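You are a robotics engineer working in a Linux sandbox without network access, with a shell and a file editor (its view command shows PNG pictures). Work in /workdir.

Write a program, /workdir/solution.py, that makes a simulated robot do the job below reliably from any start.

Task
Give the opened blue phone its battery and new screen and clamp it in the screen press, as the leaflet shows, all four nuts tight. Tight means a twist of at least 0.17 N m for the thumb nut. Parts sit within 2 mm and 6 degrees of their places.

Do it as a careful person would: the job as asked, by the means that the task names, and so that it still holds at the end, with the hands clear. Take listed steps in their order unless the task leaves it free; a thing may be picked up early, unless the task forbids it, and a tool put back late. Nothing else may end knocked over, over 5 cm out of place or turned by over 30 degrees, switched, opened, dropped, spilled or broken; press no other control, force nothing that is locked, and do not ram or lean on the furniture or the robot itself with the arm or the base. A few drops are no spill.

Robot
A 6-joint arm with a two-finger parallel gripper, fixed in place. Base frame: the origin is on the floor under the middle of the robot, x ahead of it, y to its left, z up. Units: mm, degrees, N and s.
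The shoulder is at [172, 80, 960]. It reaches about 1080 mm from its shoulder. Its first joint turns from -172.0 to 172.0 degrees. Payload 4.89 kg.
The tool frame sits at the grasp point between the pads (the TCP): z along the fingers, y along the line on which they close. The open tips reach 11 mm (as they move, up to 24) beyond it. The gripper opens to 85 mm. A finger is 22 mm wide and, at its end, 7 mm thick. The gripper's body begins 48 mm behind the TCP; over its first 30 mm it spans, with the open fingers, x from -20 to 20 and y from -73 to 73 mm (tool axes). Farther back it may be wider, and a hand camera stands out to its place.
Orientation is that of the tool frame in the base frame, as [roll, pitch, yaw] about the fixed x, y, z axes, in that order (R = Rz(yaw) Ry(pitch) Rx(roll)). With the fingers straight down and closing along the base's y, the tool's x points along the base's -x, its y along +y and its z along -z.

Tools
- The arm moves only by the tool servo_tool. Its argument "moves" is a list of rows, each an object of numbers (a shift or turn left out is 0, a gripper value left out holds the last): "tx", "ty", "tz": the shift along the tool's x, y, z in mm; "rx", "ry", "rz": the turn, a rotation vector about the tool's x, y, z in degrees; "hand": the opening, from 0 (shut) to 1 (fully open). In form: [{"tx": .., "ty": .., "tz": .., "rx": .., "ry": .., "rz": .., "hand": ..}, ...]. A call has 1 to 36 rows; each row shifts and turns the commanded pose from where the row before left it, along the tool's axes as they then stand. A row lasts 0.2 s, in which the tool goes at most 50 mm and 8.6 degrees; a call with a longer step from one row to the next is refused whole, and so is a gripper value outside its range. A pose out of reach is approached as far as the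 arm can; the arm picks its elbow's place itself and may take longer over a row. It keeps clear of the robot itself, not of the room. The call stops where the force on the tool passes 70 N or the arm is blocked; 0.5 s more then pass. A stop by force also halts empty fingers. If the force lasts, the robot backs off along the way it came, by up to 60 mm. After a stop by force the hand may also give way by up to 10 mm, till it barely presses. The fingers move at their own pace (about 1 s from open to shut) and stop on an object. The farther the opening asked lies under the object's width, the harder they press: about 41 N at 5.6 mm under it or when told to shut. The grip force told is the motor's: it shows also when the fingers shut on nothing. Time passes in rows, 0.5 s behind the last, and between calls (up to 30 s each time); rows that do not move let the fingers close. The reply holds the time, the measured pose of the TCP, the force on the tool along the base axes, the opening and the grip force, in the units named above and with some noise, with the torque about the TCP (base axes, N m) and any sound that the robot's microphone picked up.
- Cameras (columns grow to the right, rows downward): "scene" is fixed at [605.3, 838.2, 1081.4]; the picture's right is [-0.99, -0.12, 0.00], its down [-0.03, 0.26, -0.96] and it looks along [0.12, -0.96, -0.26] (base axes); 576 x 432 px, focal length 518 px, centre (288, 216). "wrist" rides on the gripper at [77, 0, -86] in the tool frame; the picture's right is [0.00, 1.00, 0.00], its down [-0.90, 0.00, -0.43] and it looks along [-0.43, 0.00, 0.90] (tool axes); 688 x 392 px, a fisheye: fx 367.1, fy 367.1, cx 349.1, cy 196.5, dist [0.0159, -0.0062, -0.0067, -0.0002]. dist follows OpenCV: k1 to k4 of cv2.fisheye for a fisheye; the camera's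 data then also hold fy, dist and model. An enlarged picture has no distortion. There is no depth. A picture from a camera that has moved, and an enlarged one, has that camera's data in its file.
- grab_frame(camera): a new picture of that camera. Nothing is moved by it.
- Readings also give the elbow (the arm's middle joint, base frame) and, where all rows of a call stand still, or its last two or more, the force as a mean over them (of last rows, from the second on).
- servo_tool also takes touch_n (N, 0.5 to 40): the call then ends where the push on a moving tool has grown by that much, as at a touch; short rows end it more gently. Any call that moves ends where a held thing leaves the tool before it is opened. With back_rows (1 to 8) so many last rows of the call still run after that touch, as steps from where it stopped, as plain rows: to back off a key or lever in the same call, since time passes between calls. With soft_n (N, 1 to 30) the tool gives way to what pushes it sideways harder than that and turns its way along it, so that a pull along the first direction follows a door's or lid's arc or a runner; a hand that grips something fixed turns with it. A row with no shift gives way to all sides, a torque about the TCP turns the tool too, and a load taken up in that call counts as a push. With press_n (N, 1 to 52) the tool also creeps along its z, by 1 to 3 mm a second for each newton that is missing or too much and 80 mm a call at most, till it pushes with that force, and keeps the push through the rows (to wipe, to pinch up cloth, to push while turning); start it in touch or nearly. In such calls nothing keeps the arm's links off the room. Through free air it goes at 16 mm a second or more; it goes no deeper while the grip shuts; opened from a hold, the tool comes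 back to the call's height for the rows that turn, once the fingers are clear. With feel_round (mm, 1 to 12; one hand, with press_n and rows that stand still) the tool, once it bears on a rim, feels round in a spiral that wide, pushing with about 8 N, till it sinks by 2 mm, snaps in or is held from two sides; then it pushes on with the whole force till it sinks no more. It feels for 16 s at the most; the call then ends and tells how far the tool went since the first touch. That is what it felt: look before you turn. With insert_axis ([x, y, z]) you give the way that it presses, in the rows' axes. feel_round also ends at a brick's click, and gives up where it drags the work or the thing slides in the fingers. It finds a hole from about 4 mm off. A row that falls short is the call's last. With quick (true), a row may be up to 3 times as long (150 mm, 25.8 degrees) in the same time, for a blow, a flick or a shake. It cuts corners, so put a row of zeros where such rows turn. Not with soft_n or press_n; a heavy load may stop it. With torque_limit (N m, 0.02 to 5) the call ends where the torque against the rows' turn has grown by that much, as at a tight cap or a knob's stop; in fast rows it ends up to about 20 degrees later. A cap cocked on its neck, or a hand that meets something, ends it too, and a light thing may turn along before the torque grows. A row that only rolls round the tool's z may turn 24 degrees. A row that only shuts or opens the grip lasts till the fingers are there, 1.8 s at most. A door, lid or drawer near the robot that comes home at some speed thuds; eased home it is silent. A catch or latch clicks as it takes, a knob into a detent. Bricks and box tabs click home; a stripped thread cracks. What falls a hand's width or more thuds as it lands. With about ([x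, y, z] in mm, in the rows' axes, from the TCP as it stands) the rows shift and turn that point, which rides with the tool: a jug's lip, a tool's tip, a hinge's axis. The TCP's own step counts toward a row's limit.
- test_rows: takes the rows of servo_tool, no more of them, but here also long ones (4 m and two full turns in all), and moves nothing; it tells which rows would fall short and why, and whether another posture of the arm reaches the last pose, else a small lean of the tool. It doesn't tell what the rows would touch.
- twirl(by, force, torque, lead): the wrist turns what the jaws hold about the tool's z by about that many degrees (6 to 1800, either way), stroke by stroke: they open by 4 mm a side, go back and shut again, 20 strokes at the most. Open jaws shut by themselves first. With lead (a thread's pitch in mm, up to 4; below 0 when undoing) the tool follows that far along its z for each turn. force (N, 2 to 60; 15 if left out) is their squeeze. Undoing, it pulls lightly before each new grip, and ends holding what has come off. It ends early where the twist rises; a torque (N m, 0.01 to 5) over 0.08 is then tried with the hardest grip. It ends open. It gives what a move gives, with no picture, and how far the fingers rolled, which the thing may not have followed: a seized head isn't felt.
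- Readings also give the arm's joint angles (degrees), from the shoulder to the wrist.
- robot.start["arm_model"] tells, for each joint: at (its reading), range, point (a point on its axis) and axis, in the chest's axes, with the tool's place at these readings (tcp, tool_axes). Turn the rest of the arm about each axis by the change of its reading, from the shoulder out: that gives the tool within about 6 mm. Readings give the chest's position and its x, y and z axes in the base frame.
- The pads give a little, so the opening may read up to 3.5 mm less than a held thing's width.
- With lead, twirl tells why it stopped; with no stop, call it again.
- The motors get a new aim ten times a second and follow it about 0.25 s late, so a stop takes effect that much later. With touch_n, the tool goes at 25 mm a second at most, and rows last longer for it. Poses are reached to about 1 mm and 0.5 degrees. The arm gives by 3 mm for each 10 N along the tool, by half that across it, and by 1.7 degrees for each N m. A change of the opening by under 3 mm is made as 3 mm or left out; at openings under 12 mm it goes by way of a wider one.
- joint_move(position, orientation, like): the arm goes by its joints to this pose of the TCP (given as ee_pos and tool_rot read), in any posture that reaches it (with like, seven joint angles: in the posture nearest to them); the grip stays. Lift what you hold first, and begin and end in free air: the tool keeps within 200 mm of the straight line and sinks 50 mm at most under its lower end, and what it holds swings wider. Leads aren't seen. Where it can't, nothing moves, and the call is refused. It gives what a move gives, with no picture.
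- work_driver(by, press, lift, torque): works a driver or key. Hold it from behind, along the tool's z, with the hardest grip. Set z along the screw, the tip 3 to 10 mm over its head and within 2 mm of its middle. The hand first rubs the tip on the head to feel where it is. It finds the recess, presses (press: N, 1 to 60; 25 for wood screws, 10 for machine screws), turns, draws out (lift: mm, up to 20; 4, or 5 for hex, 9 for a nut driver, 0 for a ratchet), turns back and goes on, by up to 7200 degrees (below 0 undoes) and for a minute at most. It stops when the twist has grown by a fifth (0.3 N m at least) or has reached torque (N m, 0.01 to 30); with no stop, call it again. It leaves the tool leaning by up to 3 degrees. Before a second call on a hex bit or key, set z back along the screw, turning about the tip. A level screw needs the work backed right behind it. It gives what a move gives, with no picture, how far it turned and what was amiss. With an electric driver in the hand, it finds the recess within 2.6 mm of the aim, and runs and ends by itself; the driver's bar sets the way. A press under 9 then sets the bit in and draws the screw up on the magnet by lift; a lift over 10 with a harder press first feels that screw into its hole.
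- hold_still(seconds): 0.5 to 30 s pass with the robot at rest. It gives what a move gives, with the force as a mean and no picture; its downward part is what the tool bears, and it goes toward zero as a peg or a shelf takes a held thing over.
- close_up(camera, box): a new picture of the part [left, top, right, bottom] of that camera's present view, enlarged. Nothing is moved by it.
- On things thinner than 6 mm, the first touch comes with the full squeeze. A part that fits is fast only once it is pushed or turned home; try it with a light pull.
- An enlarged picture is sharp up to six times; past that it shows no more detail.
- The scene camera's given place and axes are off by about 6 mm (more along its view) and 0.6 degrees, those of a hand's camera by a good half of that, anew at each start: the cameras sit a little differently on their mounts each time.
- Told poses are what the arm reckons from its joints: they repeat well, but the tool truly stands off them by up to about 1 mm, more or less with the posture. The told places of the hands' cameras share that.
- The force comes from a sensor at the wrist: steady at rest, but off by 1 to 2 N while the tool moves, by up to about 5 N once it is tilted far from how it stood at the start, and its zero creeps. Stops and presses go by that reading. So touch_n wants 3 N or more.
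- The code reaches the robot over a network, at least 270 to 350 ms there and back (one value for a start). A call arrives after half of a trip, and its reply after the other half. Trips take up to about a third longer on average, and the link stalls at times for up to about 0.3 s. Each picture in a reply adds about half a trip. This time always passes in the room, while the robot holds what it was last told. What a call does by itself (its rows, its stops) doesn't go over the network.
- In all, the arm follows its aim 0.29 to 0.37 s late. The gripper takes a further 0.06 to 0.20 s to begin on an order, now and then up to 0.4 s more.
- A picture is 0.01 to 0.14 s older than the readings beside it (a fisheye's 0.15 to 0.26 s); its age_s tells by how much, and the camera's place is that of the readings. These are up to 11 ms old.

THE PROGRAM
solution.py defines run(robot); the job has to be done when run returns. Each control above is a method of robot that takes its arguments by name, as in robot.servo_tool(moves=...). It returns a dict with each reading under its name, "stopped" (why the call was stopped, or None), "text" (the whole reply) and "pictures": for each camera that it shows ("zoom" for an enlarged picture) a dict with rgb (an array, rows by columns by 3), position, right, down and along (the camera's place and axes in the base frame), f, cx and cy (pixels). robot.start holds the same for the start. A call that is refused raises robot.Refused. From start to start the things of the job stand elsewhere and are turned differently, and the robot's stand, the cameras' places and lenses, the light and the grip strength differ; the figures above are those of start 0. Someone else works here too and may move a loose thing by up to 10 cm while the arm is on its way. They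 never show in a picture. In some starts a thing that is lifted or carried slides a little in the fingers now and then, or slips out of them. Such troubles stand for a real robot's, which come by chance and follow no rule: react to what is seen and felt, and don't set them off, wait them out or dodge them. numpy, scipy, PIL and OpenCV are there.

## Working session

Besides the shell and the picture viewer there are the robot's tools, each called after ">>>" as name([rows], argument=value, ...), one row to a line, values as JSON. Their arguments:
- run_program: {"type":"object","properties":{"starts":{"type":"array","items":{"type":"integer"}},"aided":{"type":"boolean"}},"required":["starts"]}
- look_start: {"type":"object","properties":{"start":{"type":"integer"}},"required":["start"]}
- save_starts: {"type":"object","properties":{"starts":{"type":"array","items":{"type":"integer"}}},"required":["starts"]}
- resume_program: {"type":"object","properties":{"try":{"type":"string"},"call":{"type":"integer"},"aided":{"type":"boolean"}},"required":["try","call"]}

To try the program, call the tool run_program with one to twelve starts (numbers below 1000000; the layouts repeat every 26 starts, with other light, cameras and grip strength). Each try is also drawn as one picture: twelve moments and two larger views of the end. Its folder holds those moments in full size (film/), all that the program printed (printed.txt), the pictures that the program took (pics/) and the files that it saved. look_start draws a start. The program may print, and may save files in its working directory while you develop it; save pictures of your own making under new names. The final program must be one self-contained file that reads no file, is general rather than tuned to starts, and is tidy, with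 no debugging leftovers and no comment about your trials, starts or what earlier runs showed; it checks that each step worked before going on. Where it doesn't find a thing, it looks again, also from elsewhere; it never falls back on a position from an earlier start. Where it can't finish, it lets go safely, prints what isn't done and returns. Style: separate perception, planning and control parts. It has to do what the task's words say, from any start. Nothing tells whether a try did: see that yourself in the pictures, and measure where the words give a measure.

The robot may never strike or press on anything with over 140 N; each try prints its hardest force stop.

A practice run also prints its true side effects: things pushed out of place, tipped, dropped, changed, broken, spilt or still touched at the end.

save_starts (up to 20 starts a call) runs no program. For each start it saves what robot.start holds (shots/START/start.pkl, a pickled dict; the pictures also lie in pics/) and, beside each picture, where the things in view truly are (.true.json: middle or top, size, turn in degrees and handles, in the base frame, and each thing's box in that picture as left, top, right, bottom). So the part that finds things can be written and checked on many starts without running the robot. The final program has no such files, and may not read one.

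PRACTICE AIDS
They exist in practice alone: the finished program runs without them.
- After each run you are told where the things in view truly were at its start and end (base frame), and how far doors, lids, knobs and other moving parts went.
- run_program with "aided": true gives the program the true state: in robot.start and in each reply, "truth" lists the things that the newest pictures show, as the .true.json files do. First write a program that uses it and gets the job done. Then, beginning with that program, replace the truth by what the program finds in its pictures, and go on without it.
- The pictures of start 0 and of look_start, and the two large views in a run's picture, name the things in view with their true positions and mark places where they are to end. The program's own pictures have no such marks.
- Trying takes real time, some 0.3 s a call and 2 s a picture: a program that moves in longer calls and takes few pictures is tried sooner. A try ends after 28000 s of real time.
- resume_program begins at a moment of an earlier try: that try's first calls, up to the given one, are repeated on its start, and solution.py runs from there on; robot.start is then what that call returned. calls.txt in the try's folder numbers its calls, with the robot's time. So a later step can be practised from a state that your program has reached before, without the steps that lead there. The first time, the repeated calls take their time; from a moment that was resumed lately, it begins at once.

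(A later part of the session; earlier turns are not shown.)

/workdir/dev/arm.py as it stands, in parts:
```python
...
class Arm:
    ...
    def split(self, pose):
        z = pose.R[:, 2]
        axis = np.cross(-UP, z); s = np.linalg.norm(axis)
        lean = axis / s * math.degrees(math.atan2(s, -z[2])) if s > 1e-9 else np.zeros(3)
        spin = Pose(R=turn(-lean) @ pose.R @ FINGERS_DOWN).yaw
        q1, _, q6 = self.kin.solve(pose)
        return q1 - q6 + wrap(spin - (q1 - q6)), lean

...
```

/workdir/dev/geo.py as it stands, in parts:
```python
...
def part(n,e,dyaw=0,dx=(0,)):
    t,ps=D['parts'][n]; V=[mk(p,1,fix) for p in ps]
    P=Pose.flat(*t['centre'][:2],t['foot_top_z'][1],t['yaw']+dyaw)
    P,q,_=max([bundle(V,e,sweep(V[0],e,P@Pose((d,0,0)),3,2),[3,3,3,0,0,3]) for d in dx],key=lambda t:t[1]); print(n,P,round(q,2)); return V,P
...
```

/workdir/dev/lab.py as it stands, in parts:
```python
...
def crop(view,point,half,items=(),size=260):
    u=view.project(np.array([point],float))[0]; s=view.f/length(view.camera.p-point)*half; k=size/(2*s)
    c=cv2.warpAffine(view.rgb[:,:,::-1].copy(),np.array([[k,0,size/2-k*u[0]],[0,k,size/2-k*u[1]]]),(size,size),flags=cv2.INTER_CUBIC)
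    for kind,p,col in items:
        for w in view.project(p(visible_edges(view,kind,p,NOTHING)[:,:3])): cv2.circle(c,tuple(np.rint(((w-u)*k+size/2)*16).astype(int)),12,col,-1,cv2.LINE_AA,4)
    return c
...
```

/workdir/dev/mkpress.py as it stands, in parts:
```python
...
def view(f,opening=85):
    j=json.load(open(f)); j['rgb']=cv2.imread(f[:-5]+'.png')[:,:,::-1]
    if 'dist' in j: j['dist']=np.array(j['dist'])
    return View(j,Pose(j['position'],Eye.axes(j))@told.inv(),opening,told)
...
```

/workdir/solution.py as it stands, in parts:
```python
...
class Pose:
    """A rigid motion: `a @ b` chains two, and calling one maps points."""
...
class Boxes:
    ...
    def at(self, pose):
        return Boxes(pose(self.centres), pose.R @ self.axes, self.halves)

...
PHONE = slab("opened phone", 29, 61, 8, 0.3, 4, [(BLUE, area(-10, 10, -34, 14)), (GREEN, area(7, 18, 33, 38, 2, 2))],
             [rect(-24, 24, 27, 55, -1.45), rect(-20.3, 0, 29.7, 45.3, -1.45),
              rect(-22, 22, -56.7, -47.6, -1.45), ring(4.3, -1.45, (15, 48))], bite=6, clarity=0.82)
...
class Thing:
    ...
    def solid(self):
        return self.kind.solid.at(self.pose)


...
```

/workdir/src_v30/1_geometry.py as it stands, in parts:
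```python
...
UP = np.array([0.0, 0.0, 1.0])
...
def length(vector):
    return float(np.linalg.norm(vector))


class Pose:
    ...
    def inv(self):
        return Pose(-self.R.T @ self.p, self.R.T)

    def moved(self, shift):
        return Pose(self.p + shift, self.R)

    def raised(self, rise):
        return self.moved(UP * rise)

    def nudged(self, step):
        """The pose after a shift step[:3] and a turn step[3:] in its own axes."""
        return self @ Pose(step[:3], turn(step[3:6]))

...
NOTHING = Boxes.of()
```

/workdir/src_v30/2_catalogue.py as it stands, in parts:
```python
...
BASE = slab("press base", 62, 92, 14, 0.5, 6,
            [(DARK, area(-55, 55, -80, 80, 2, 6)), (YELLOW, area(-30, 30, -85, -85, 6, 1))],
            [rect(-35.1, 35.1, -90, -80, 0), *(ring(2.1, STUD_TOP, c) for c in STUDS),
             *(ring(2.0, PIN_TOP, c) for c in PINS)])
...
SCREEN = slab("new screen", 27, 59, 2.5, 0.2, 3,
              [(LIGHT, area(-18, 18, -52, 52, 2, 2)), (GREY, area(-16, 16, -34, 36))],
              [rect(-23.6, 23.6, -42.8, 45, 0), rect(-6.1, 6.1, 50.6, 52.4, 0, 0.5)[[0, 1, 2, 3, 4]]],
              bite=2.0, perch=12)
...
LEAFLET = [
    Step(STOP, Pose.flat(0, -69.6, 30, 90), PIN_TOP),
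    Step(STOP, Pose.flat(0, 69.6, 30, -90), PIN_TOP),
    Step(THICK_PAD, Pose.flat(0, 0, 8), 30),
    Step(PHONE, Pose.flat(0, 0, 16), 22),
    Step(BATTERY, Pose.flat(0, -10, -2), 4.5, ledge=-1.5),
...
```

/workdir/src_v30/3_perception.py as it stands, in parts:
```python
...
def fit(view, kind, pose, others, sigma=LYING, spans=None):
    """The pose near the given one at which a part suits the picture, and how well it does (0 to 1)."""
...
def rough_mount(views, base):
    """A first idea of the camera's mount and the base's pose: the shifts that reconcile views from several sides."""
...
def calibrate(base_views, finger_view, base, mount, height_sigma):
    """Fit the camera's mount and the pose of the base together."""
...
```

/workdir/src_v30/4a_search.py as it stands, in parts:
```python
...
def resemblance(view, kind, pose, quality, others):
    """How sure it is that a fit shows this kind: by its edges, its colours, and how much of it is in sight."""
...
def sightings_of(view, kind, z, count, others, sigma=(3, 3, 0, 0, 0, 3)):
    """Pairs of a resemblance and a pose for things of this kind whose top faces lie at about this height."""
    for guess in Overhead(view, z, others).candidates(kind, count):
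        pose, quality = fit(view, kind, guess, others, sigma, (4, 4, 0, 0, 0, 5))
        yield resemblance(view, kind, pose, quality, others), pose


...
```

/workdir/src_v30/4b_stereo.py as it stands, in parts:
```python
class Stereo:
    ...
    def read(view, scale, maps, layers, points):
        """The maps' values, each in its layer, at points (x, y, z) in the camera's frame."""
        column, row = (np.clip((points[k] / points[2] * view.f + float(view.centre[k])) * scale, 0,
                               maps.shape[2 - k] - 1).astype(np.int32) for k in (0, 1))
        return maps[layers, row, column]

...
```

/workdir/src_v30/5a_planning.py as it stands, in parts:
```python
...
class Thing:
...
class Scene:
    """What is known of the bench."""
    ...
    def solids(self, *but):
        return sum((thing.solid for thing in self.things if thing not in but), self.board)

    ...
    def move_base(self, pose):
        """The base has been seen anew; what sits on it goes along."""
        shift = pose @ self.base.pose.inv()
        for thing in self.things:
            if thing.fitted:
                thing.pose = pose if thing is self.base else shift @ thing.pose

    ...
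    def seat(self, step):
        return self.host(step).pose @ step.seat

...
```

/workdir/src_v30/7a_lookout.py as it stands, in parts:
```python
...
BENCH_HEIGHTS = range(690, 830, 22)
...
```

```bash
cd /workdir && cat > /tmp/m.py <<'E'
import sys
S=sys.argv[1]; RUN=sys.argv[2] if len(sys.argv)>2 else '038'
src=open("/workdir/dev/mkpress.py").read().split("T=[t for c")[0]
sys.argv=['',f'{RUN}_start{S}',S]; exec(src)
num=lambda f:int(f.split('/')[-1].split('_')[0])
Z=sorted(glob.glob(f'/workdir/runs/{run}/pics/*_zoom.json'),key=num); W=sorted(glob.glob(f'/workdir/runs/{run}/pics/*_wrist.json'),key=num)
far=view([w for w in W if num(w)<num(Z[0])][-1])
s,b0=max([s for z in BENCH_HEIGHTS for s in sightings_of(far, BASE, z, 1, NOTHING, (5, 5, 15, 0, 0, 3))],key=lambda s:s[0])
base,mount,q=calibrate(views+[far],fingers,*rough_mount(views,b0),5.0); rise=756-base.p[2]
base,mount,q=calibrate(views+[far],fingers,base.raised(rise),mount.moved(-UP*rise),0)
sc=Scene(base)
for step in LEAFLET: sc.things.append(Thing(step.kind, sc.seat(step), True))
for f in (Z[-22:] if S in('100','99') else Z[-1:]):
    v=view(f); v.mount=mount
    p,q=fit(v,BASE,sc.base.pose,sc.solids(sc.base),(3,3,.2,0,0,1),(3,3,0,0,0,2))
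    if q<.6: continue
    sc.move_base(p); o=[]
    for k in (0,1,7,8,9):
        t=sc.things[1+k]; pp,qq=fit(v,t.kind,t.pose,sc.solids(t),(2,2,.4,.3,.3,2),(2,2,0,0,0,0)); d=t.pose.inv()@pp; o.append(f'{t.kind.name[-4:]} {d.p.round(1)} {d.yaw:.1f} q{qq:.2f}')
    print(S,num(f),p.p.round(1),*o)
E
for s in 78 79 80 81 82 83 96 97 98 99 100 101; do python /tmp/m.py $s > /tmp/m_$s.txt 2>&1 & done; wait; for s in 78 79 80 81 82 83 96 97 98 101 99 100; do cat /tmp/m_$s.txt; done
```

```text
78 723 [818.4 -50.  756.1] stop [-0.  -0.2  0. ] 0.1 q0.90 stop [-0.1  0.1  0. ] -0.2 q0.77 late [ 0.2 -0.4  0.6] 0.1 q0.92  bar [ 0.6 -0.9 -0. ] -0.3 q0.94  bar [ 0.3  0.5 -0.1] 0.0 q0.95
79 965 [ 745.5 -205.   756. ] stop [-0.3  0.3 -0.1] 0.2 q0.92 stop [-0.   0.1 -0. ] -0.5 q0.91 late [-0.3 -0.7  0.4] -0.0 q0.94  bar [ 0.3 -0.8  0. ] -0.2 q0.96  bar [-0.1 -0.8 -0.1] -0.3 q0.97
80 656 [781.8 -90.9 756.1] stop [ 0.2  0.3 -0. ] -0.3 q0.91 stop [-0.2  0.2 -0. ] -0.0 q0.84 late [0.3 0.3 0.3] 0.1 q0.91  bar [-0.3 -0.7 -0. ] -0.3 q0.94  bar [-0.1 -0.7 -0.1] 0.3 q0.96
81 682 [818.7  96.1 756.1] stop [ 0.  -0.3  0. ] 0.1 q0.93 stop [-0.4 -0.   0. ] 0.4 q0.88 late [ 0.5 -0.3  0.5] 0.1 q0.92  bar [-0.4 -0.8  0. ] -0.1 q0.96  bar [-0.5  0.2 -0. ] 0.2 q0.97
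82 679 [656.2 -58.2 755.9] stop [-0.  -0.1  0. ] -0.1 q0.93 stop [-0.  0. -0.] 0.1 q0.93 late [-0.1 -0.5  0.3] 0.1 q0.94  bar [-0.1  0.5 -0. ] 0.1 q0.97  bar [ 0.2 -0.4  0.1] 0.0 q0.97
83 793 [816.1 -99.6 756. ] stop [ 0.1 -0.1  0. ] -0.1 q0.89 stop [-0.  -0.2 -0. ] 0.0 q0.79 late [-0.1 -0.3  0.5] -0.2 q0.92  bar [ 0.5 -0.  -0.1] -0.0 q0.92  bar [ 0.  -0.3 -0.1] -0.0 q0.95
96 804 [ 899.4 -110.3  756. ] stop [ 0.  -0.1 -0.1] -0.3 q0.92 stop [-0.1  0.1 -0. ] -0.0 q0.90 late [0.3 0.6 0. ] -0.1 q0.93  bar [ 0.3 -0.5  0. ] -0.2 q0.96  bar [ 0.7 -1.  -0. ] -0.0 q0.97
97 694 [ 872.4 -152.3  756. ] stop [-0.1 -0.2 -0. ] 0.1 q0.89 stop [-0.3  0.1  0. ] -0.1 q0.91 late [0.4 0.4 0.2] -0.0 q0.91  bar [-0.1 -0.  -0. ] 0.1 q0.97  bar [0.3 0.2 0. ] -0.3 q0.96
98 817 [ 807.6 -109.6  756. ] stop [-0.1 -0.2 -0. ] 0.1 q0.93 stop [-0.1 -0.1 -0. ] 0.0 q0.91 late [-0.2  0.   0.3] 0.2 q0.95  bar [-0.5  0.   0. ] 0.1 q0.97  bar [ 0.8 -0.3 -0. ] -0.1 q0.97
101 810 [ 818.9 -147.6  755.9] stop [-0.4 -0.3  0. ] 0.1 q0.91 stop [ 0.   0.3 -0. ] -0.1 q0.92 late [0.  0.  0.1] 0.1 q0.92  bar [0.5 0.4 0. ] 0.1 q0.97  bar [ 0.7 -0.7 -0. ] -0.0 q0.98
99 500 [ 792.  -256.5  756.1] stop [ 0.4 -0.3  0. ] 0.3 q0.92 stop [-0.1  0.3 -0. ] -0.3 q0.86 late [0.1 0.6 0.5] 0.4 q0.94  bar [ 0.9 -0.6  0. ] 0.2 q0.90  bar [ 0.6 -1.  -0. ] 0.2 q0.94
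99 502 [ 792.3 -256.8  756.1] stop [ 0.4 -0.3  0. ] 0.3 q0.92 stop [-0.1  0.3 -0. ] -0.2 q0.85 late [0.1 0.6 0.5] 0.4 q0.91  bar [ 1.  -0.7  0. ] 0.2 q0.89  bar [ 0.6 -1.2 -0. ] 0.2 q0.95
99 535 [ 792.4 -256.9  756.2] stop [ 0.4 -0.5 -0. ] 0.3 q0.92 stop [-0.3  0.3  0.1] 0.1 q0.92 late [0.1 0.4 0.3] 0.3 q0.90  bar [ 0.5  1.2 -0. ] 0.3 q0.75  bar [-0.  1. -0.] 0.2 q0.92
99 537 [ 792.1 -256.6  756.2] stop [ 0.4 -0.4 -0. ] 0.2 q0.91 stop [-0.2  0.3 -0. ] -0.1 q0.89 late [0.2 0.7 0.3] 0.3 q0.94  bar [0.9 0.  0. ] 0.1 q0.96  bar [ 0.5  0.3 -0. ] 0.1 q0.98
99 568 [ 792.1 -256.9  756.3] stop [ 0.4 -0.4 -0. ] 0.2 q0.91 stop [-0.2  0.4 -0. ] -0.1 q0.89 late [0.2 0.8 0.3] 0.2 q0.95  bar [ 1.  -0.9  0. ] -0.0 q0.96  bar [ 0.5  0.2 -0. ] 0.1 q0.97
99 602 [ 792.  -256.8  756.2] stop [ 0.4 -0.4 -0.1] 0.1 q0.91 stop [-0.1  0.4 -0. ] -0.1 q0.89 late [0.3 0.8 0.2] 0.2 q0.95  bar [ 1.  -0.1 -0. ] -0.0 q0.96  bar [ 0.5 -0.  -0. ] 0.0 q0.97
99 649 [ 792.2 -256.7  756.1] stop [ 0.4 -0.4 -0.1] 0.1 q0.90 stop [-0.1  0.4 -0. ] -0.1 q0.89 late [0.3 0.8 0.2] 0.2 q0.95  bar [ 0.9  0.4 -0. ] -0.0 q0.96  bar [ 0.5  0.3 -0. ] 0.0 q0.97
99 694 [ 792.1 -256.9  756.1] stop [ 0.4 -0.4 -0.1] 0.1 q0.91 stop [-0.2  0.4 -0. ] -0.1 q0.89 late [0.3 0.8 0.2] 0.2 q0.95  bar [ 1.   0.5 -0. ] -0.0 q0.96  bar [ 0.5  0.3 -0. ] 0.0 q0.97
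99 737 [ 792.1 -256.8  756. ] stop [ 0.4 -0.4 -0.1] 0.1 q0.92 stop [-0.2  0.4 -0. ] -0.1 q0.89 late [0.3 0.8 0.2] 0.2 q0.95  bar [ 0.9 -0.1 -0. ] -0.0 q0.96  bar [ 0.5  0.5 -0. ] 0.0 q0.97
99 797 [ 792.  -256.7  756. ] stop [ 0.4 -0.4 -0. ] 0.1 q0.91 stop [-0.2  0.4 -0. ] -0.1 q0.89 late [0.4 0.8 0.2] 0.2 q0.95  bar [ 1.  -1.4 -0. ] -0.0 q0.96  bar [ 0.6  0.3 -0. ] 0.0 q0.97
99 851 [ 792.1 -256.8  756.1] stop [ 0.5 -0.4 -0. ] 0.1 q0.89 stop [-0.3  0.4 -0. ] -0.1 q0.89 late [0.4 0.8 0.3] 0.2 q0.94  bar [1.  0.6 0. ] -0.0 q0.96  bar [ 0.6  0.3 -0. ] 0.1 q0.97
99 899 [ 792.  -256.9  756. ] stop [ 0.4 -0.4 -0.1] 0.1 q0.90 stop [-0.2  0.4 -0. ] -0.1 q0.88 late [0.4 0.8 0.2] 0.2 q0.95  bar [ 1.   0.6 -0. ] -0.0 q0.96  bar [ 0.6  0.3 -0. ] 0.1 q0.98
99 936 [ 792.1 -256.7  756. ] stop [ 0.5 -0.4 -0. ] 0.1 q0.91 stop [-0.2  0.4 -0. ] -0.1 q0.89 late [0.4 0.8 0.2] 0.2 q0.95  bar [1.  0.7 0. ] -0.0 q0.96  bar [ 0.6  0.  -0. ] 0.1 q0.97
99 976 [ 792.  -256.6  755.9] stop [ 0.5 -0.4 -0. ] 0.0 q0.91 stop [-0.1  0.5 -0. ] -0.1 q0.88 late [0.4 0.8 0.1] 0.2 q0.95  bar [ 0.9  0.  -0. ] -0.0 q0.96  bar [ 0.6  0.3 -0. ] 0.1 q0.98
99 1014 [ 792.  -256.7  756. ] stop [ 0.5 -0.4 -0. ] -0.0 q0.91 stop [-0.3  0.4 -0. ] -0.1 q0.89 late [0.4 0.8 0.3] 0.2 q0.94  bar [ 1.1 -0.1  0. ] 0.0 q0.96  bar [ 0.6  0.3 -0. ] 0.1 q0.98
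99 1056 [ 791.9 -256.7  756.1] stop [ 0.5 -0.4 -0. ] -0.0 q0.90 stop [-0.3  0.4 -0. ] -0.1 q0.89 late [0.4 0.8 0.2] 0.2 q0.95  bar [1. 0. 0.] 0.0 q0.96  bar [ 0.6  0.3 -0. ] 0.1 q0.97
99 1095 [ 792.  -256.6  756. ] stop [ 0.5 -0.4 -0. ] -0.1 q0.92 stop [-0.2  0.4 -0. ] -0.1 q0.89 late [0.4 0.8 0.2] 0.2 q0.95  bar [ 1.   0.1 -0. ] -0.0 q0.96  bar [ 0.6 -1.5 -0. ] 0.1 q0.97
99 1143 [ 792.  -256.6  756. ] stop [ 0.5 -0.4 -0.1] -0.1 q0.91 stop [-0.2  0.5 -0. ] -0.1 q0.89 late [0.5 0.8 0.2] 0.3 q0.95  bar [ 0.9  0.1 -0. ] -0.0 q0.96  bar [ 0.6  0.3 -0. ] 0.1 q0.97
99 1191 [ 792.1 -256.8  756. ] stop [ 0.5 -0.4 -0. ] -0.2 q0.91 stop [-0.3  0.5 -0. ] -0.1 q0.89 late [0.5 0.8 0.2] 0.3 q0.95  bar [1.  0.3 0. ] 0.0 q0.96  bar [ 0.6  0.  -0. ] 0.1 q0.97
100 543 [ 831.1 -105.   756.2] stop [-0.3 -0.2 -0. ] 0.0 q0.91 stop [0.2 0.2 0. ] 0.0 q0.88 late [ 0.2 -1.2  0.1] 0.0 q0.83  bar [-0.  -0.7  0. ] -0.2 q0.94  bar [-0.4 -0.6  0. ] -0.0 q0.90
100 545 [ 831.  -104.7  756.1] stop [-0.3 -0.1  0.1] 0.1 q0.83 stop [-0.1  0.1 -0. ] 0.1 q0.92 late [ 0.3 -0.3  0.2] 0.0 q0.93  bar [ 0.7 -0.7  0. ] -0.2 q0.96  bar [ 0.3 -0.7 -0. ] 0.0 q0.97
100 576 [ 831.  -104.9  756.1] stop [-0.3 -0.1  0.1] 0.0 q0.87 stop [-0.1  0.1 -0. ] -0.1 q0.92 late [ 0.3 -0.3  0.1] -0.0 q0.93  bar [0.7 0.6 0. ] -0.2 q0.96  bar [ 0.2 -0.5 -0. ] 0.0 q0.97
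100 611 [ 831.1 -104.7  756.1] stop [-0.3 -0.1  0.1] 0.0 q0.89 stop [-0.2  0.2 -0. ] -0.1 q0.91 late [ 0.3 -0.3  0.2] -0.0 q0.93  bar [0.6 0.  0. ] -0.2 q0.96  bar [ 0.2 -1.  -0. ] 0.0 q0.98
100 655 [ 831.1 -105.   756. ] stop [-0.3 -0.1  0.1] -0.0 q0.90 stop [-0.1  0.1 -0. ] -0.1 q0.91 late [ 0.3 -0.4  0.1] -0.0 q0.94  bar [0.5 0.9 0. ] -0.2 q0.97  bar [ 0.1  0.7 -0. ] -0.0 q0.97
100 711 [ 831.  -104.9  756.1] stop [-0.2 -0.   0.1] -0.0 q0.92 stop [-0.2  0.1 -0. ] -0.1 q0.92 late [ 0.2 -0.3  0.2] -0.0 q0.92  bar [ 0.6 -0.7  0. ] -0.3 q0.96  bar [ 0.2 -0.5 -0. ] -0.0 q0.97
100 762 [ 830.9 -105.   756. ] stop [-0.3 -0.   0.1] -0.0 q0.89 stop [-0.1  0.  -0. ] -0.1 q0.91 late [ 0.1 -0.5  0.1] -0.0 q0.94  bar [ 0.5 -0.4  0. ] -0.2 q0.96  bar [ 0.1 -0.3 -0. ] -0.0 q0.97
100 813 [ 830.8 -104.9  756. ] stop [-0.3  0.   0. ] -0.0 q0.90 stop [-0.1  0.  -0. ] -0.2 q0.91 late [ 0.1 -0.5  0.1] -0.1 q0.94  bar [ 0.5 -0.4  0. ] -0.3 q0.97  bar [ 0.1 -0.5 -0. ] -0.1 q0.97
100 874 [ 831.1 -104.8  756. ] stop [-0.4  0.1  0.1] -0.1 q0.91 stop [-0.1 -0.  -0. ] -0.2 q0.91 late [-0.  -0.5  0.1] -0.1 q0.94  bar [ 0.4 -0.2  0. ] -0.3 q0.96  bar [ 0.  -0.3 -0. ] -0.0 q0.98
100 926 [ 831.  -104.9  756. ] stop [-0.4  0.1  0.1] -0.1 q0.90 stop [-0.1 -0.1 -0. ] -0.2 q0.92 late [-0.1 -0.5  0.1] -0.1 q0.92  bar [ 0.4 -0.   0. ] -0.3 q0.96  bar [-0.  -0.2 -0. ] -0.0 q0.98
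100 978 [ 830.8 -105.   756.1] stop [-0.5  0.1  0.1] -0.0 q0.87 stop [-0.1 -0.2 -0. ] -0.2 q0.92 late [-0.2 -0.5  0.1] -0.1 q0.93  bar [ 0.4 -0.2  0. ] -0.3 q0.96  bar [-0.  -0.5 -0. ] -0.1 q0.97
100 1024 [ 831.2 -104.6  756.1] stop [-0.5  0.1  0.1] -0.1 q0.88 stop [-0.2 -0.2 -0. ] -0.2 q0.91 late [-0.3 -0.5  0.1] -0.1 q0.93  bar [0.3 0.1 0.1] -0.3 q0.96  bar [-0.1 -0.2 -0. ] -0.1 q0.98
100 1071 [ 831.  -104.4  756. ] stop [-0.5  0.2  0. ] -0.1 q0.88 stop [-0.  -0.2 -0. ] -0.2 q0.91 late [-0.3 -0.7  0.1] -0.1 q0.93  bar [0.2 0.3 0. ] -0.3 q0.97  bar [-0.2 -0.5 -0. ] -0.1 q0.98
100 1111 [ 830.9 -104.7  755.9] stop [-0.6  0.2  0. ] -0.1 q0.87 stop [-0.1 -0.2 -0. ] -0.2 q0.91 late [-0.4 -0.7  0.1] -0.1 q0.93  bar [ 0.2 -0.4  0. ] -0.3 q0.97  bar [-0.2 -0.3 -0. ] -0.1 q0.97
100 1158 [ 831.  -104.8  756. ] stop [-0.6  0.3  0.1] -0.1 q0.87 stop [-0.2 -0.2 -0. ] -0.2 q0.92 late [-0.4 -0.6  0.2] -0.1 q0.93  bar [ 0.3 -0.3  0. ] -0.3 q0.96  bar [-0.2 -0.  -0. ] -0.1 q0.97
100 1199 [ 830.9 -104.7  756. ] stop [-0.7  0.3  0.1] -0.1 q0.86 stop [-0.1 -0.2 -0. ] -0.2 q0.92 late [-0.4 -0.7  0.1] -0.1 q0.94  bar [0.2 0.4 0. ] -0.3 q0.97  bar [-0.3 -0.  -0. ] -0.1 q0.97
100 1247 [ 830.8 -104.8  756. ] stop [-0.7  0.4  0.1] -0.1 q0.87 stop [-0.1 -0.2 -0. ] -0.2 q0.92 late [-0.5 -0.7  0.1] -0.1 q0.93  bar [ 0.2 -0.2  0. ] -0.3 q0.96  bar [-0.3  0.2 -0. ] -0.1 q0.97
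100 1304 [ 831.  -104.8  756.1] stop [-0.7  0.5  0.1] -0.1 q0.85 stop [-0.1 -0.2 -0. ] -0.2 q0.92 late [-0.6 -0.7  0.2] -0.1 q0.93  bar [ 0.1 -1.   0. ] -0.3 q0.96  bar [-0.3  0.3 -0. ] -0.1 q0.97
100 1358 [ 831.  -104.8  756. ] stop [-0.8  0.6  0. ] -0.1 q0.86 stop [-0.  -0.2 -0. ] -0.2 q0.92 late [-0.7 -0.8  0.1] -0.1 q0.93  bar [ 0.  -0.7  0. ] -0.3 q0.96  bar [-0.4  0.3 -0. ] -0.1 q0.97
100 1400 [ 830.9 -104.8  756. ] stop [-0.9  0.6  0. ] 0.1 q0.81 stop [-0.1 -0.2 -0. ] -0.3 q0.92 late [-0.7 -0.8  0.1] -0.1 q0.93  bar [ 0.  -0.9  0. ] -0.3 q0.96  bar [-0.4 -0.  -0. ] -0.1 q0.97
100 1460 [ 830.8 -104.9  755.9] stop [-1.1  0.6  0. ] 0.3 q0.78 stop [-0.1 -0.2 -0. ] -0.2 q0.92 late [-0.8 -0.8  0.1] -0.1 q0.93  bar [-0.   0.6  0. ] -0.3 q0.96  bar [-0.4 -0.  -0. ] -0.1 q0.97
100 1499 [ 831.  -104.9  756. ] stop [-1.1  0.6  0. ] 0.3 q0.77 stop [-0.1 -0.2 -0. ] -0.2 q0.92 late [-0.8 -0.8  0.1] -0.1 q0.93  bar [ 0.  -0.6  0. ] -0.3 q0.96  bar [-0.4  0.5 -0. ] -0.1 q0.97
```

```bash
cd /workdir && cat > /tmp/n.py <<'E'
import sys
S=sys.argv[1]; RUN='038'
src=open("/workdir/dev/mkpress.py").read().split("T=[t for c")[0]
sys.argv=['',f'{RUN}_start{S}',S]; exec(src)
num=lambda f:int(f.split('/')[-1].split('_')[0])
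Z=sorted(glob.glob(f'/workdir/runs/{run}/pics/*_zoom.json'),key=num); W=sorted(glob.glob(f'/workdir/runs/{run}/pics/*_wrist.json'),key=num)
far=view([w for w in W if num(w)<num(Z[0])][-1])
s,b0=max([s for z in BENCH_HEIGHTS for s in sightings_of(far, BASE, z, 1, NOTHING, (5, 5, 15, 0, 0, 3))],key=lambda s:s[0])
base,mount,q=calibrate(views+[far],fingers,*rough_mount(views,b0),5.0); rise=756-base.p[2]
base,mount,q=calibrate(views+[far],fingers,base.raised(rise),mount.moved(-UP*rise),0)
sc=Scene(base)
for step in LEAFLET[:4]: sc.things.append(Thing(step.kind, sc.seat(step), True))
best={}
for f in Z[5:]:
    v=view(f); v.mount=mount
    if length((v.tool.p-base.p)[:2])>45 or v.tool.p[2]<base.p[2]+70: continue
    for k in (4,5):
        st=LEAFLET[k]; seat=sc.seat(st)
        pp,qq=fit(v,st.kind,seat,NOTHING,(2,2,1,.5,.5,2),(2,2,0,0,0,0)); r=resemblance(v,st.kind,pp,qq,NOTHING)
        if r>best.get(k,(0,))[0]: best[k]=(r,qq,seat.inv()@pp,f,v,seat)
ims=[]
for k in (4,5):
    r,qq,d,f,v,seat=best[k]; print(S,LEAFLET[k].kind.name,num(f),d.p.round(1),f'yaw {d.yaw:.1f} tilt {d.tilt:.1f} q {qq:.2f} r {r:.2f}')
    c=crop(v,sc.things[-1].pose.p,85,size=250); cv2.putText(c,S,(4,20),0,.7,(0,0,255),2); ims.append(c)
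cv2.imwrite(f'/tmp/n_{S}.png',np.hstack(ims))
E
L="78 79 80 81 82 83 96 97 98 99 100 101"; for s in $L; do python /tmp/n.py $s > /tmp/n_$s.txt 2>&1 & done; wait; for s in $L; do tail -3 /tmp/n_$s.txt; done
python - <<'E'
import cv2,numpy as np
I=[cv2.imread(f'/tmp/n_{s}.png') for s in (78,79,80,81,82,83,96,97,98,99,100,101)]
cv2.imwrite('/tmp/inner.png',np.vstack([np.hstack(I[i:i+3]) for i in (0,3,6,9)]))
E
```

```text
78 flat battery 199 [-0.2 -0.7  1.5] yaw 0.1 tilt 0.1 q 0.94 r 1.10
78 new screen 231 [-0.2 -0.  -0. ] yaw 0.3 tilt 0.1 q 0.88 r 0.98
79 flat battery 177 [-0.1 -0.3  0.5] yaw 0.2 tilt 0.1 q 0.97 r 1.14
79 new screen 201 [-0.1 -0.2 -0.4] yaw 0.1 tilt 0.3 q 0.98 r 1.09
80 flat battery 168 [-0.2  0.   1.2] yaw 0.4 tilt 0.1 q 0.95 r 1.11
80 new screen 199 [ 0.4  0.1 -0. ] yaw 0.3 tilt 0.1 q 0.88 r 0.97
81 flat battery 186 [-0.4 -0.7  0.8] yaw -0.4 tilt 0.1 q 0.96 r 1.13
81 new screen 207 [-0.3 -0.7  0.1] yaw -0.2 tilt 0.3 q 0.91 r 1.01
82 flat battery 176 [-0.3  0.1 -0.1] yaw 0.1 tilt 0.1 q 0.98 r 1.15
82 new screen 203 [ 0.2  0.2 -0.4] yaw 0.1 tilt 0.2 q 0.96 r 1.06
83 flat battery 242 [-0.2  0.6  1.2] yaw -0.1 tilt 0.0 q 0.92 r 1.08
83 new screen 278 [-0.3 -1.8 -0.7] yaw 0.2 tilt 0.3 q 0.87 r 0.97
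96 flat battery 204 [0.2 0.5 0.5] yaw 0.7 tilt 0.1 q 0.98 r 1.15
96 new screen 231 [ 0.   1.  -0.4] yaw 0.2 tilt 0.2 q 0.89 r 0.99
97 flat battery 172 [ 0.2 -0.   0.8] yaw -0.1 tilt 0.0 q 0.97 r 1.14
97 new screen 195 [ 0.1  0.2 -0.3] yaw 0.1 tilt 0.3 q 0.98 r 1.09
98 flat battery 189 [0.3 0.5 0.7] yaw 0.3 tilt 0.1 q 0.98 r 1.15
98 new screen 217 [ 0.2  0.6 -0.5] yaw 0.1 tilt 0.1 q 0.92 r 1.02
99 flat battery 180 [0.3 0.2 0.6] yaw 0.0 tilt 0.0 q 0.96 r 1.13
99 new screen 215 [ 0.   0.1 -0.1] yaw 0.0 tilt 0.1 q 0.96 r 1.06
100 flat battery 218 [0.1 0.9 0.5] yaw -0.2 tilt 0.1 q 0.96 r 1.12
100 new screen 246 [-0.3  0.8 -0.2] yaw -0.3 tilt 0.1 q 0.97 r 1.08
101 flat battery 209 [1.  0.3 0.6] yaw -0.0 tilt 0.1 q 0.98 r 1.15
101 new screen 338 [ 1.1  0.5 -0.4] yaw 0.0 tilt 0.2 q 0.91 r 1.01
```

View /tmp/inner.png

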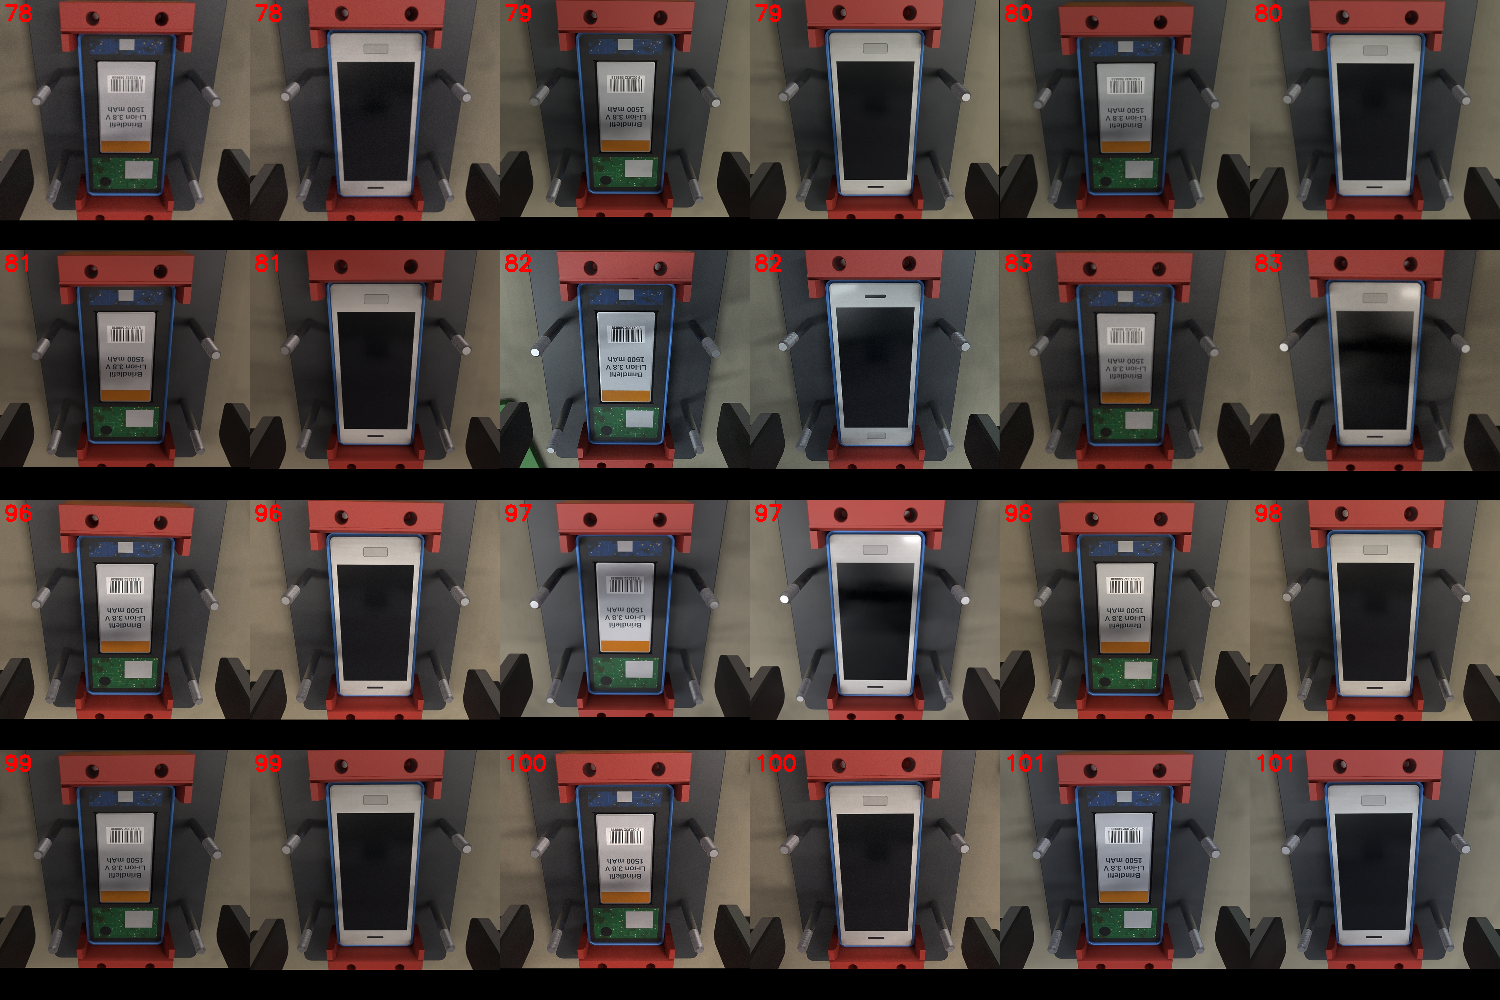

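```bash
cd /workdir && cat >> /tmp/n.py <<'E'
for k in (4,5):
    r,qq,d,f,v,seat=best[k]; part=seat@d
    b,qb=fit(v,BASE,base,sc.solids(sc.base),(3,3,.2,0,0,1),(3,3,0,0,0,2))
    ph,qp=fit(v,PHONE,b@LEAFLET[3].seat,LEAFLET[k].kind.solid.at(part)+sum((t.solid for t in sc.things[1:3]),NOTHING),(1,1,.3,0,0,1))
    pp,_=fit(v,LEAFLET[k].kind,Pose(np.r_[part.p[:2],(b@LEAFLET[3].seat@LEAFLET[k].seat).p[2]],part.R),NOTHING,(2,2,.5,.5,.5,2))
    print('  ',S,LEAFLET[k].kind.name,'vs base',((b@LEAFLET[3].seat@LEAFLET[k].seat).inv()@pp).p.round(1),'vs phone',((ph@LEAFLET[k].seat).inv()@pp).p.round(1),round(qb,2),round(qp,2))
E
L="78 79 80 81 82 83 96 97 98 99 100 101"; for s in $L; do python /tmp/n.py $s > /tmp/n_$s.txt 2>&1 & done; wait; for s in $L; do tail -2 /tmp/n_$s.txt; done; md5sum solution.py; cmp solution.py runs/038_start101/solution.py && echo same; grep -nE "#.*(start [0-9]|trial|run [0-9]|earlier|TODO|debug)" solution.py
```

```text
   78 flat battery vs base [-0.4 -0.2  0.7] vs phone [-0.  -0.1  0. ] 0.89 0.86
   78 new screen vs base [-0.4  0.2 -0.2] vs phone [-0.2  0.  -0.3] 0.9 0.7
   79 flat battery vs base [-0.2  0.3  0.4] vs phone [-0.2  0.1 -0.1] 0.92 0.92
   79 new screen vs base [-0.3  0.2 -0.3] vs phone [-0.3  0.4 -0.6] 0.92 0.91
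   80 flat battery vs base [-0.1  0.6  0.6] vs phone [-0.2  0.1 -0. ] 0.92 0.88
   80 new screen vs base [ 0.3  0.7 -0.2] vs phone [ 0.3  0.6 -0.4] 0.91 0.72
   81 flat battery vs base [-0.4  0.1  0.4] vs phone [-0.   0.2 -0.3] 0.9 0.91
   81 new screen vs base [-0.4 -0.  -0.1] vs phone [ 0.  -0.2 -0.4] 0.9 0.81
   82 flat battery vs base [0.2 0.  0.1] vs phone [ 0.2  0.1 -0.1] 0.95 0.92
   82 new screen vs base [ 0.2 -0.3 -0.3] vs phone [ 0.2  0.1 -0.7] 0.94 0.95
   83 flat battery vs base [-0.6  0.9  0.6] vs phone [-0.3 -0.   0.1] 0.9 0.84
   83 new screen vs base [-0.2 -1.8 -0.5] vs phone [ 0.1 -2.1 -0.7] 0.87 0.77
   96 flat battery vs base [0.1 0.9 0.3] vs phone [-0.1  0.1 -0.1] 0.94 0.92
   96 new screen vs base [-0.   1.2 -0.3] vs phone [-0.1  1.  -0.7] 0.94 0.92
   97 flat battery vs base [0.2 0.4 0.4] vs phone [ 0.1 -0.1 -0.2] 0.92 0.89
   97 new screen vs base [ 0.1  0.5 -0.4] vs phone [ 0.1  0.4 -0.8] 0.91 0.86
   98 flat battery vs base [0.4 0.7 0.4] vs phone [-0.  0.  0.] 0.94 0.92
   98 new screen vs base [ 0.2  0.8 -0.3] vs phone [-0.1  0.9 -0.7] 0.94 0.92
   99 flat battery vs base [0.6 0.7 0.4] vs phone [0.2 0.1 0. ] 0.94 0.9
   99 new screen vs base [ 0.   0.6 -0.2] vs phone [-0.3  0.7 -0.6] 0.93 0.88
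   100 flat battery vs base [0.1 1.3 0.3] vs phone [ 0.   0.4 -0. ] 0.94 0.92
   100 new screen vs base [-0.1  1.  -0.2] vs phone [-0.2  1.  -0.6] 0.94 0.92
   101 flat battery vs base [0.9 0.4 0.3] vs phone [ 0.2  0.  -0.1] 0.95 0.92
   101 new screen vs base [ 0.8  0.8 -0.3] vs phone [ 0.2  0.9 -0.7] 0.95 0.93
0543a3894cb48625d08ec6348d1fddae  solution.py
same
605:    CELL, STRIDE, BORDER = 2.0, 2, 60     # mm to a pixel; pixels between trial places; pixels of margin
```

```bash
cd /workdir && cat > /tmp/o.py <<'E'
exec(open('/tmp/n.py').read())
r,qq,d,f,v,seat=best[5]
for dy in (-2,-1,0,1):
    for sig in ((1,1,1.5,1,1,1),):
        pp,q=fit(v,SCREEN,seat.nudged((0,dy,0,0,0,0)),NOTHING,sig); print(dy,seat.inv()@pp,round(q,2))
ph=sc.things[-1].pose
ims=[crop(v,ph((0,y,0)),40,size=520) for y in (-55,55)]
cv2.imwrite(f'/tmp/o_{S}.png',np.hstack(ims))
E
python /tmp/o.py 83 | tail -4; python /tmp/o.py 99 | tail -4;  python /tmp/o.py 100 | tail -4; python -c "
import cv2,numpy as np
cv2.imwrite('/tmp/o.png',np.vstack([cv2.imread(f'/tmp/o_{s}.png') for s in (83,99)]))"
```

```text
-2 <-0.31 -1.81 -0.69 r 0.3 0.0 yaw 0.20> 0.87
-1 <-0.31 -1.78 -0.66 r 0.3 0.0 yaw 0.20> 0.87
0 <-0.39 0.48 0.13 r -1.4 0.0 yaw 0.07> 0.74
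1 <-0.33 0.50 -0.44 r -0.4 -0.1 yaw 0.19> 0.81
-2 <0.03 -1.05 0.34 r 1.2 0.0 yaw -0.02> 0.83
-1 <0.03 -1.00 0.31 r 1.2 -0.0 yaw -0.03> 0.83
0 <0.02 0.13 -0.12 r 0.1 0.0 yaw 0.01> 0.96
1 <0.02 0.09 -0.11 r 0.2 0.0 yaw 0.01> 0.95
-2 <-0.26 -1.34 -0.19 r 0.0 0.0 yaw -0.27> 0.76
-1 <-0.25 -0.60 0.29 r 1.2 0.0 yaw -0.28> 0.81
0 <-0.25 0.81 -0.16 r 0.1 0.0 yaw -0.27> 0.97
1 <-0.25 0.77 -0.14 r 0.1 0.0 yaw -0.27> 0.96
```

View /tmp/o.png

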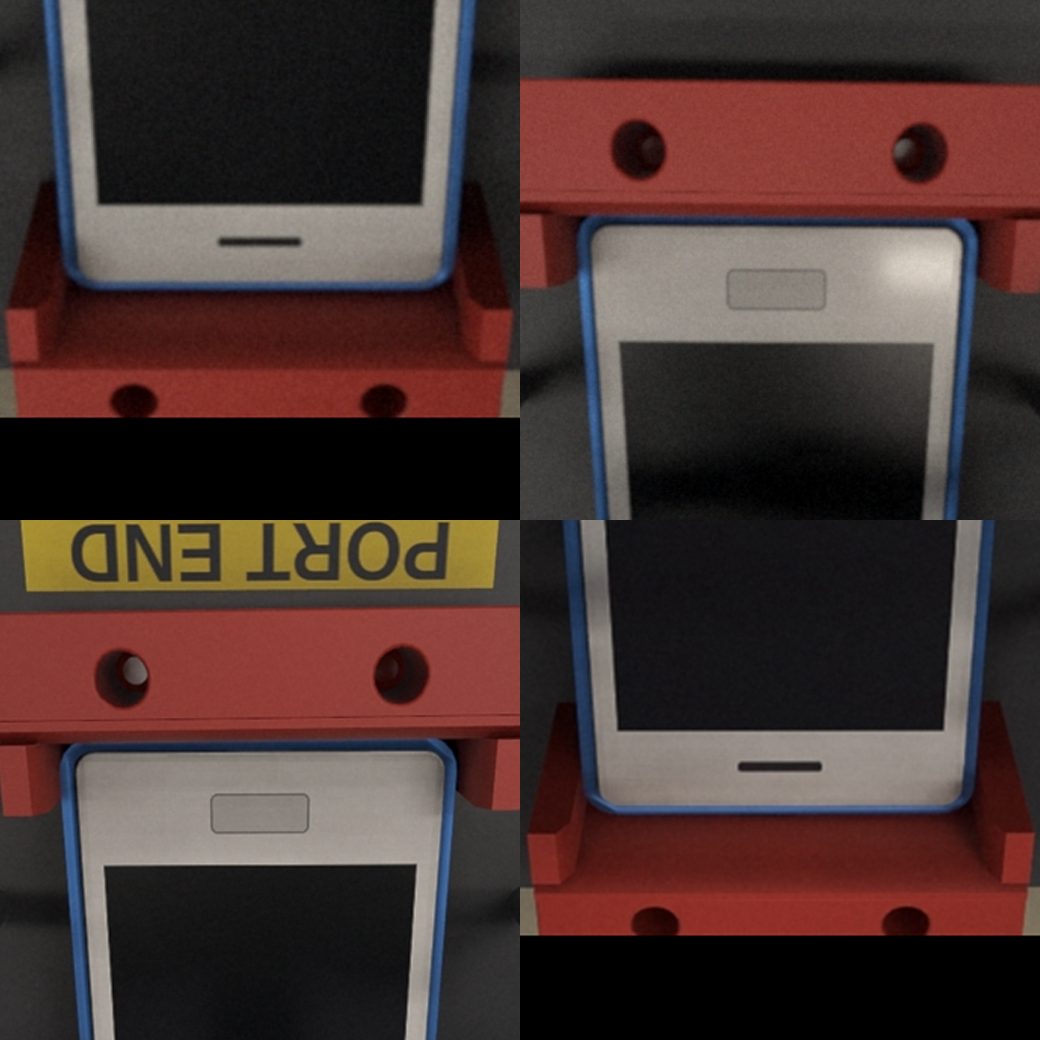

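```bash
cd /workdir; ls runs/038_start83 | head; ls runs/038_start83/pics | grep png | tr '\n' ' '; echo; cat runs/038_start83/printed.txt | head -60; cat /tmp/o.py; cat /tmp/n.py
```

```text
calls.txt
film
film.png
pics
printed.txt
solution.py
000_scene.png 000_wrist.png 003_wrist.png 006_zoom.png 009_zoom.png 012_zoom.png 014_zoom.png 017_zoom.png 026_wrist.png 029_wrist.png 031_wrist.png 034_wrist.png 036_wrist.png 039_wrist.png 041_wrist.png 044_wrist.png 046_wrist.png 049_wrist.png 051_wrist.png 054_zoom.png 058_zoom.png 064_wrist.png 066_wrist.png 068_wrist.png 071_wrist.png 073_wrist.png 076_zoom.png 079_zoom.png 081_zoom.png 084_zoom.png 102_zoom.png 104_zoom.png 107_zoom.png 124_zoom.png 126_zoom.png 129_zoom.png 132_zoom.png 137_zoom.png 139_zoom.png 145_zoom.png 149_zoom.png 152_zoom.png 156_zoom.png 159_zoom.png 166_zoom.png 169_zoom.png 173_zoom.png 177_zoom.png 179_zoom.png 183_zoom.png 185_zoom.png 192_zoom.png 195_zoom.png 198_zoom.png 203_zoom.png 205_zoom.png 211_zoom.png 214_zoom.png 218_zoom.png 222_zoom.png 224_zoom.png 226_zoom.png 242_zoom.png 245_zoom.png 248_zoom.png 256_zoom.png 258_zoom.png 260_zoom.png 278_zoom.png 281_zoom.png 285_zoom.png 289_zoom.png 291_zoom.png 297_zoom.png 300_zoom.png 304_zoom.png 308_zoom.png 310_zoom.png 324_zoom.png 327_zoom.png 330_zoom.png 334_zoom.png 336_zoom.png 343_zoom.png 346_zoom.png 349_zoom.png 353_zoom.png 359_zoom.png 363_zoom.png 367_zoom.png 369_zoom.png 378_zoom.png 380_zoom.png 390_zoom.png 392_zoom.png 400_zoom.png 402_zoom.png 406_zoom.png 410_zoom.png 412_zoom.png 452_zoom.png 454_zoom.png 457_zoom.png 461_zoom.png 463_zoom.png 501_zoom.png 503_zoom.png 506_zoom.png 510_zoom.png 512_zoom.png 545_zoom.png 547_zoom.png 550_zoom.png 554_zoom.png 556_zoom.png 588_zoom.png 590_zoom.png 621_zoom.png 654_zoom.png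 687_zoom.png 728_zoom.png 761_zoom.png 793_zoom.png 
Looking again because the end stop is no longer under the hand.
The phone is clamped in the press, with at least 0.28 N m on each nut.
exec(open('/tmp/n.py').read())
r,qq,d,f,v,seat=best[5]
for dy in (-2,-1,0,1):
    for sig in ((1,1,1.5,1,1,1),):
        pp,q=fit(v,SCREEN,seat.nudged((0,dy,0,0,0,0)),NOTHING,sig); print(dy,seat.inv()@pp,round(q,2))
ph=sc.things[-1].pose
ims=[crop(v,ph((0,y,0)),40,size=520) for y in (-55,55)]
cv2.imwrite(f'/tmp/o_{S}.png',np.hstack(ims))
import sys
S=sys.argv[1]; RUN='038'
src=open("/workdir/dev/mkpress.py").read().split("T=[t for c")[0]
sys.argv=['',f'{RUN}_start{S}',S]; exec(src)
num=lambda f:int(f.split('/')[-1].split('_')[0])
Z=sorted(glob.glob(f'/workdir/runs/{run}/pics/*_zoom.json'),key=num); W=sorted(glob.glob(f'/workdir/runs/{run}/pics/*_wrist.json'),key=num)
far=view([w for w in W if num(w)<num(Z[0])][-1])
s,b0=max([s for z in BENCH_HEIGHTS for s in sightings_of(far, BASE, z, 1, NOTHING, (5, 5, 15, 0, 0, 3))],key=lambda s:s[0])
base,mount,q=calibrate(views+[far],fingers,*rough_mount(views,b0),5.0); rise=756-base.p[2]
base,mount,q=calibrate(views+[far],fingers,base.raised(rise),mount.moved(-UP*rise),0)
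sc=Scene(base)
for step in LEAFLET[:4]: sc.things.append(Thing(step.kind, sc.seat(step), True))
best={}
for f in Z[5:]:
    v=view(f); v.mount=mount
    if length((v.tool.p-base.p)[:2])>45 or v.tool.p[2]<base.p[2]+70: continue
    for k in (4,5):
        st=LEAFLET[k]; seat=sc.seat(st)
        pp,qq=fit(v,st.kind,seat,NOTHING,(2,2,1,.5,.5,2),(2,2,0,0,0,0)); r=resemblance(v,st.kind,pp,qq,NOTHING)
        if r>best.get(k,(0,))[0]: best[k]=(r,qq,seat.inv()@pp,f,v,seat)
ims=[]
for k in (4,5):
    r,qq,d,f,v,seat=best[k]; print(S,LEAFLET[k].kind.name,num(f),d.p.round(1),f'yaw {d.yaw:.1f} tilt {d.tilt:.1f} q {qq:.2f} r {r:.2f}')
    c=crop(v,sc.things[-1].pose.p,85,size=250); cv2.putText(c,S,(4,20),0,.7,(0,0,255),2); ims.append(c)
cv2.imwrite(f'/tmp/n_{S}.png',np.hstack(ims))
for k in (4,5):
    r,qq,d,f,v,seat=best[k]; part=seat@d
    b,qb=fit(v,BASE,base,sc.solids(sc.base),(3,3,.2,0,0,1),(3,3,0,0,0,2))
    ph,qp=fit(v,PHONE,b@LEAFLET[3].seat,LEAFLET[k].kind.solid.at(part)+sum((t.solid for t in sc.things[1:3]),NOTHING),(1,1,.3,0,0,1))
    pp,_=fit(v,LEAFLET[k].kind,Pose(np.r_[part.p[:2],(b@LEAFLET[3].seat@LEAFLET[k].seat).p[2]],part.R),NOTHING,(2,2,.5,.5,.5,2))
    print('  ',S,LEAFLET[k].kind.name,'vs base',((b@LEAFLET[3].seat@LEAFLET[k].seat).inv()@pp).p.round(1),'vs phone',((ph@LEAFLET[k].seat).inv()@pp).p.round(1),round(qb,2),round(qp,2))
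```

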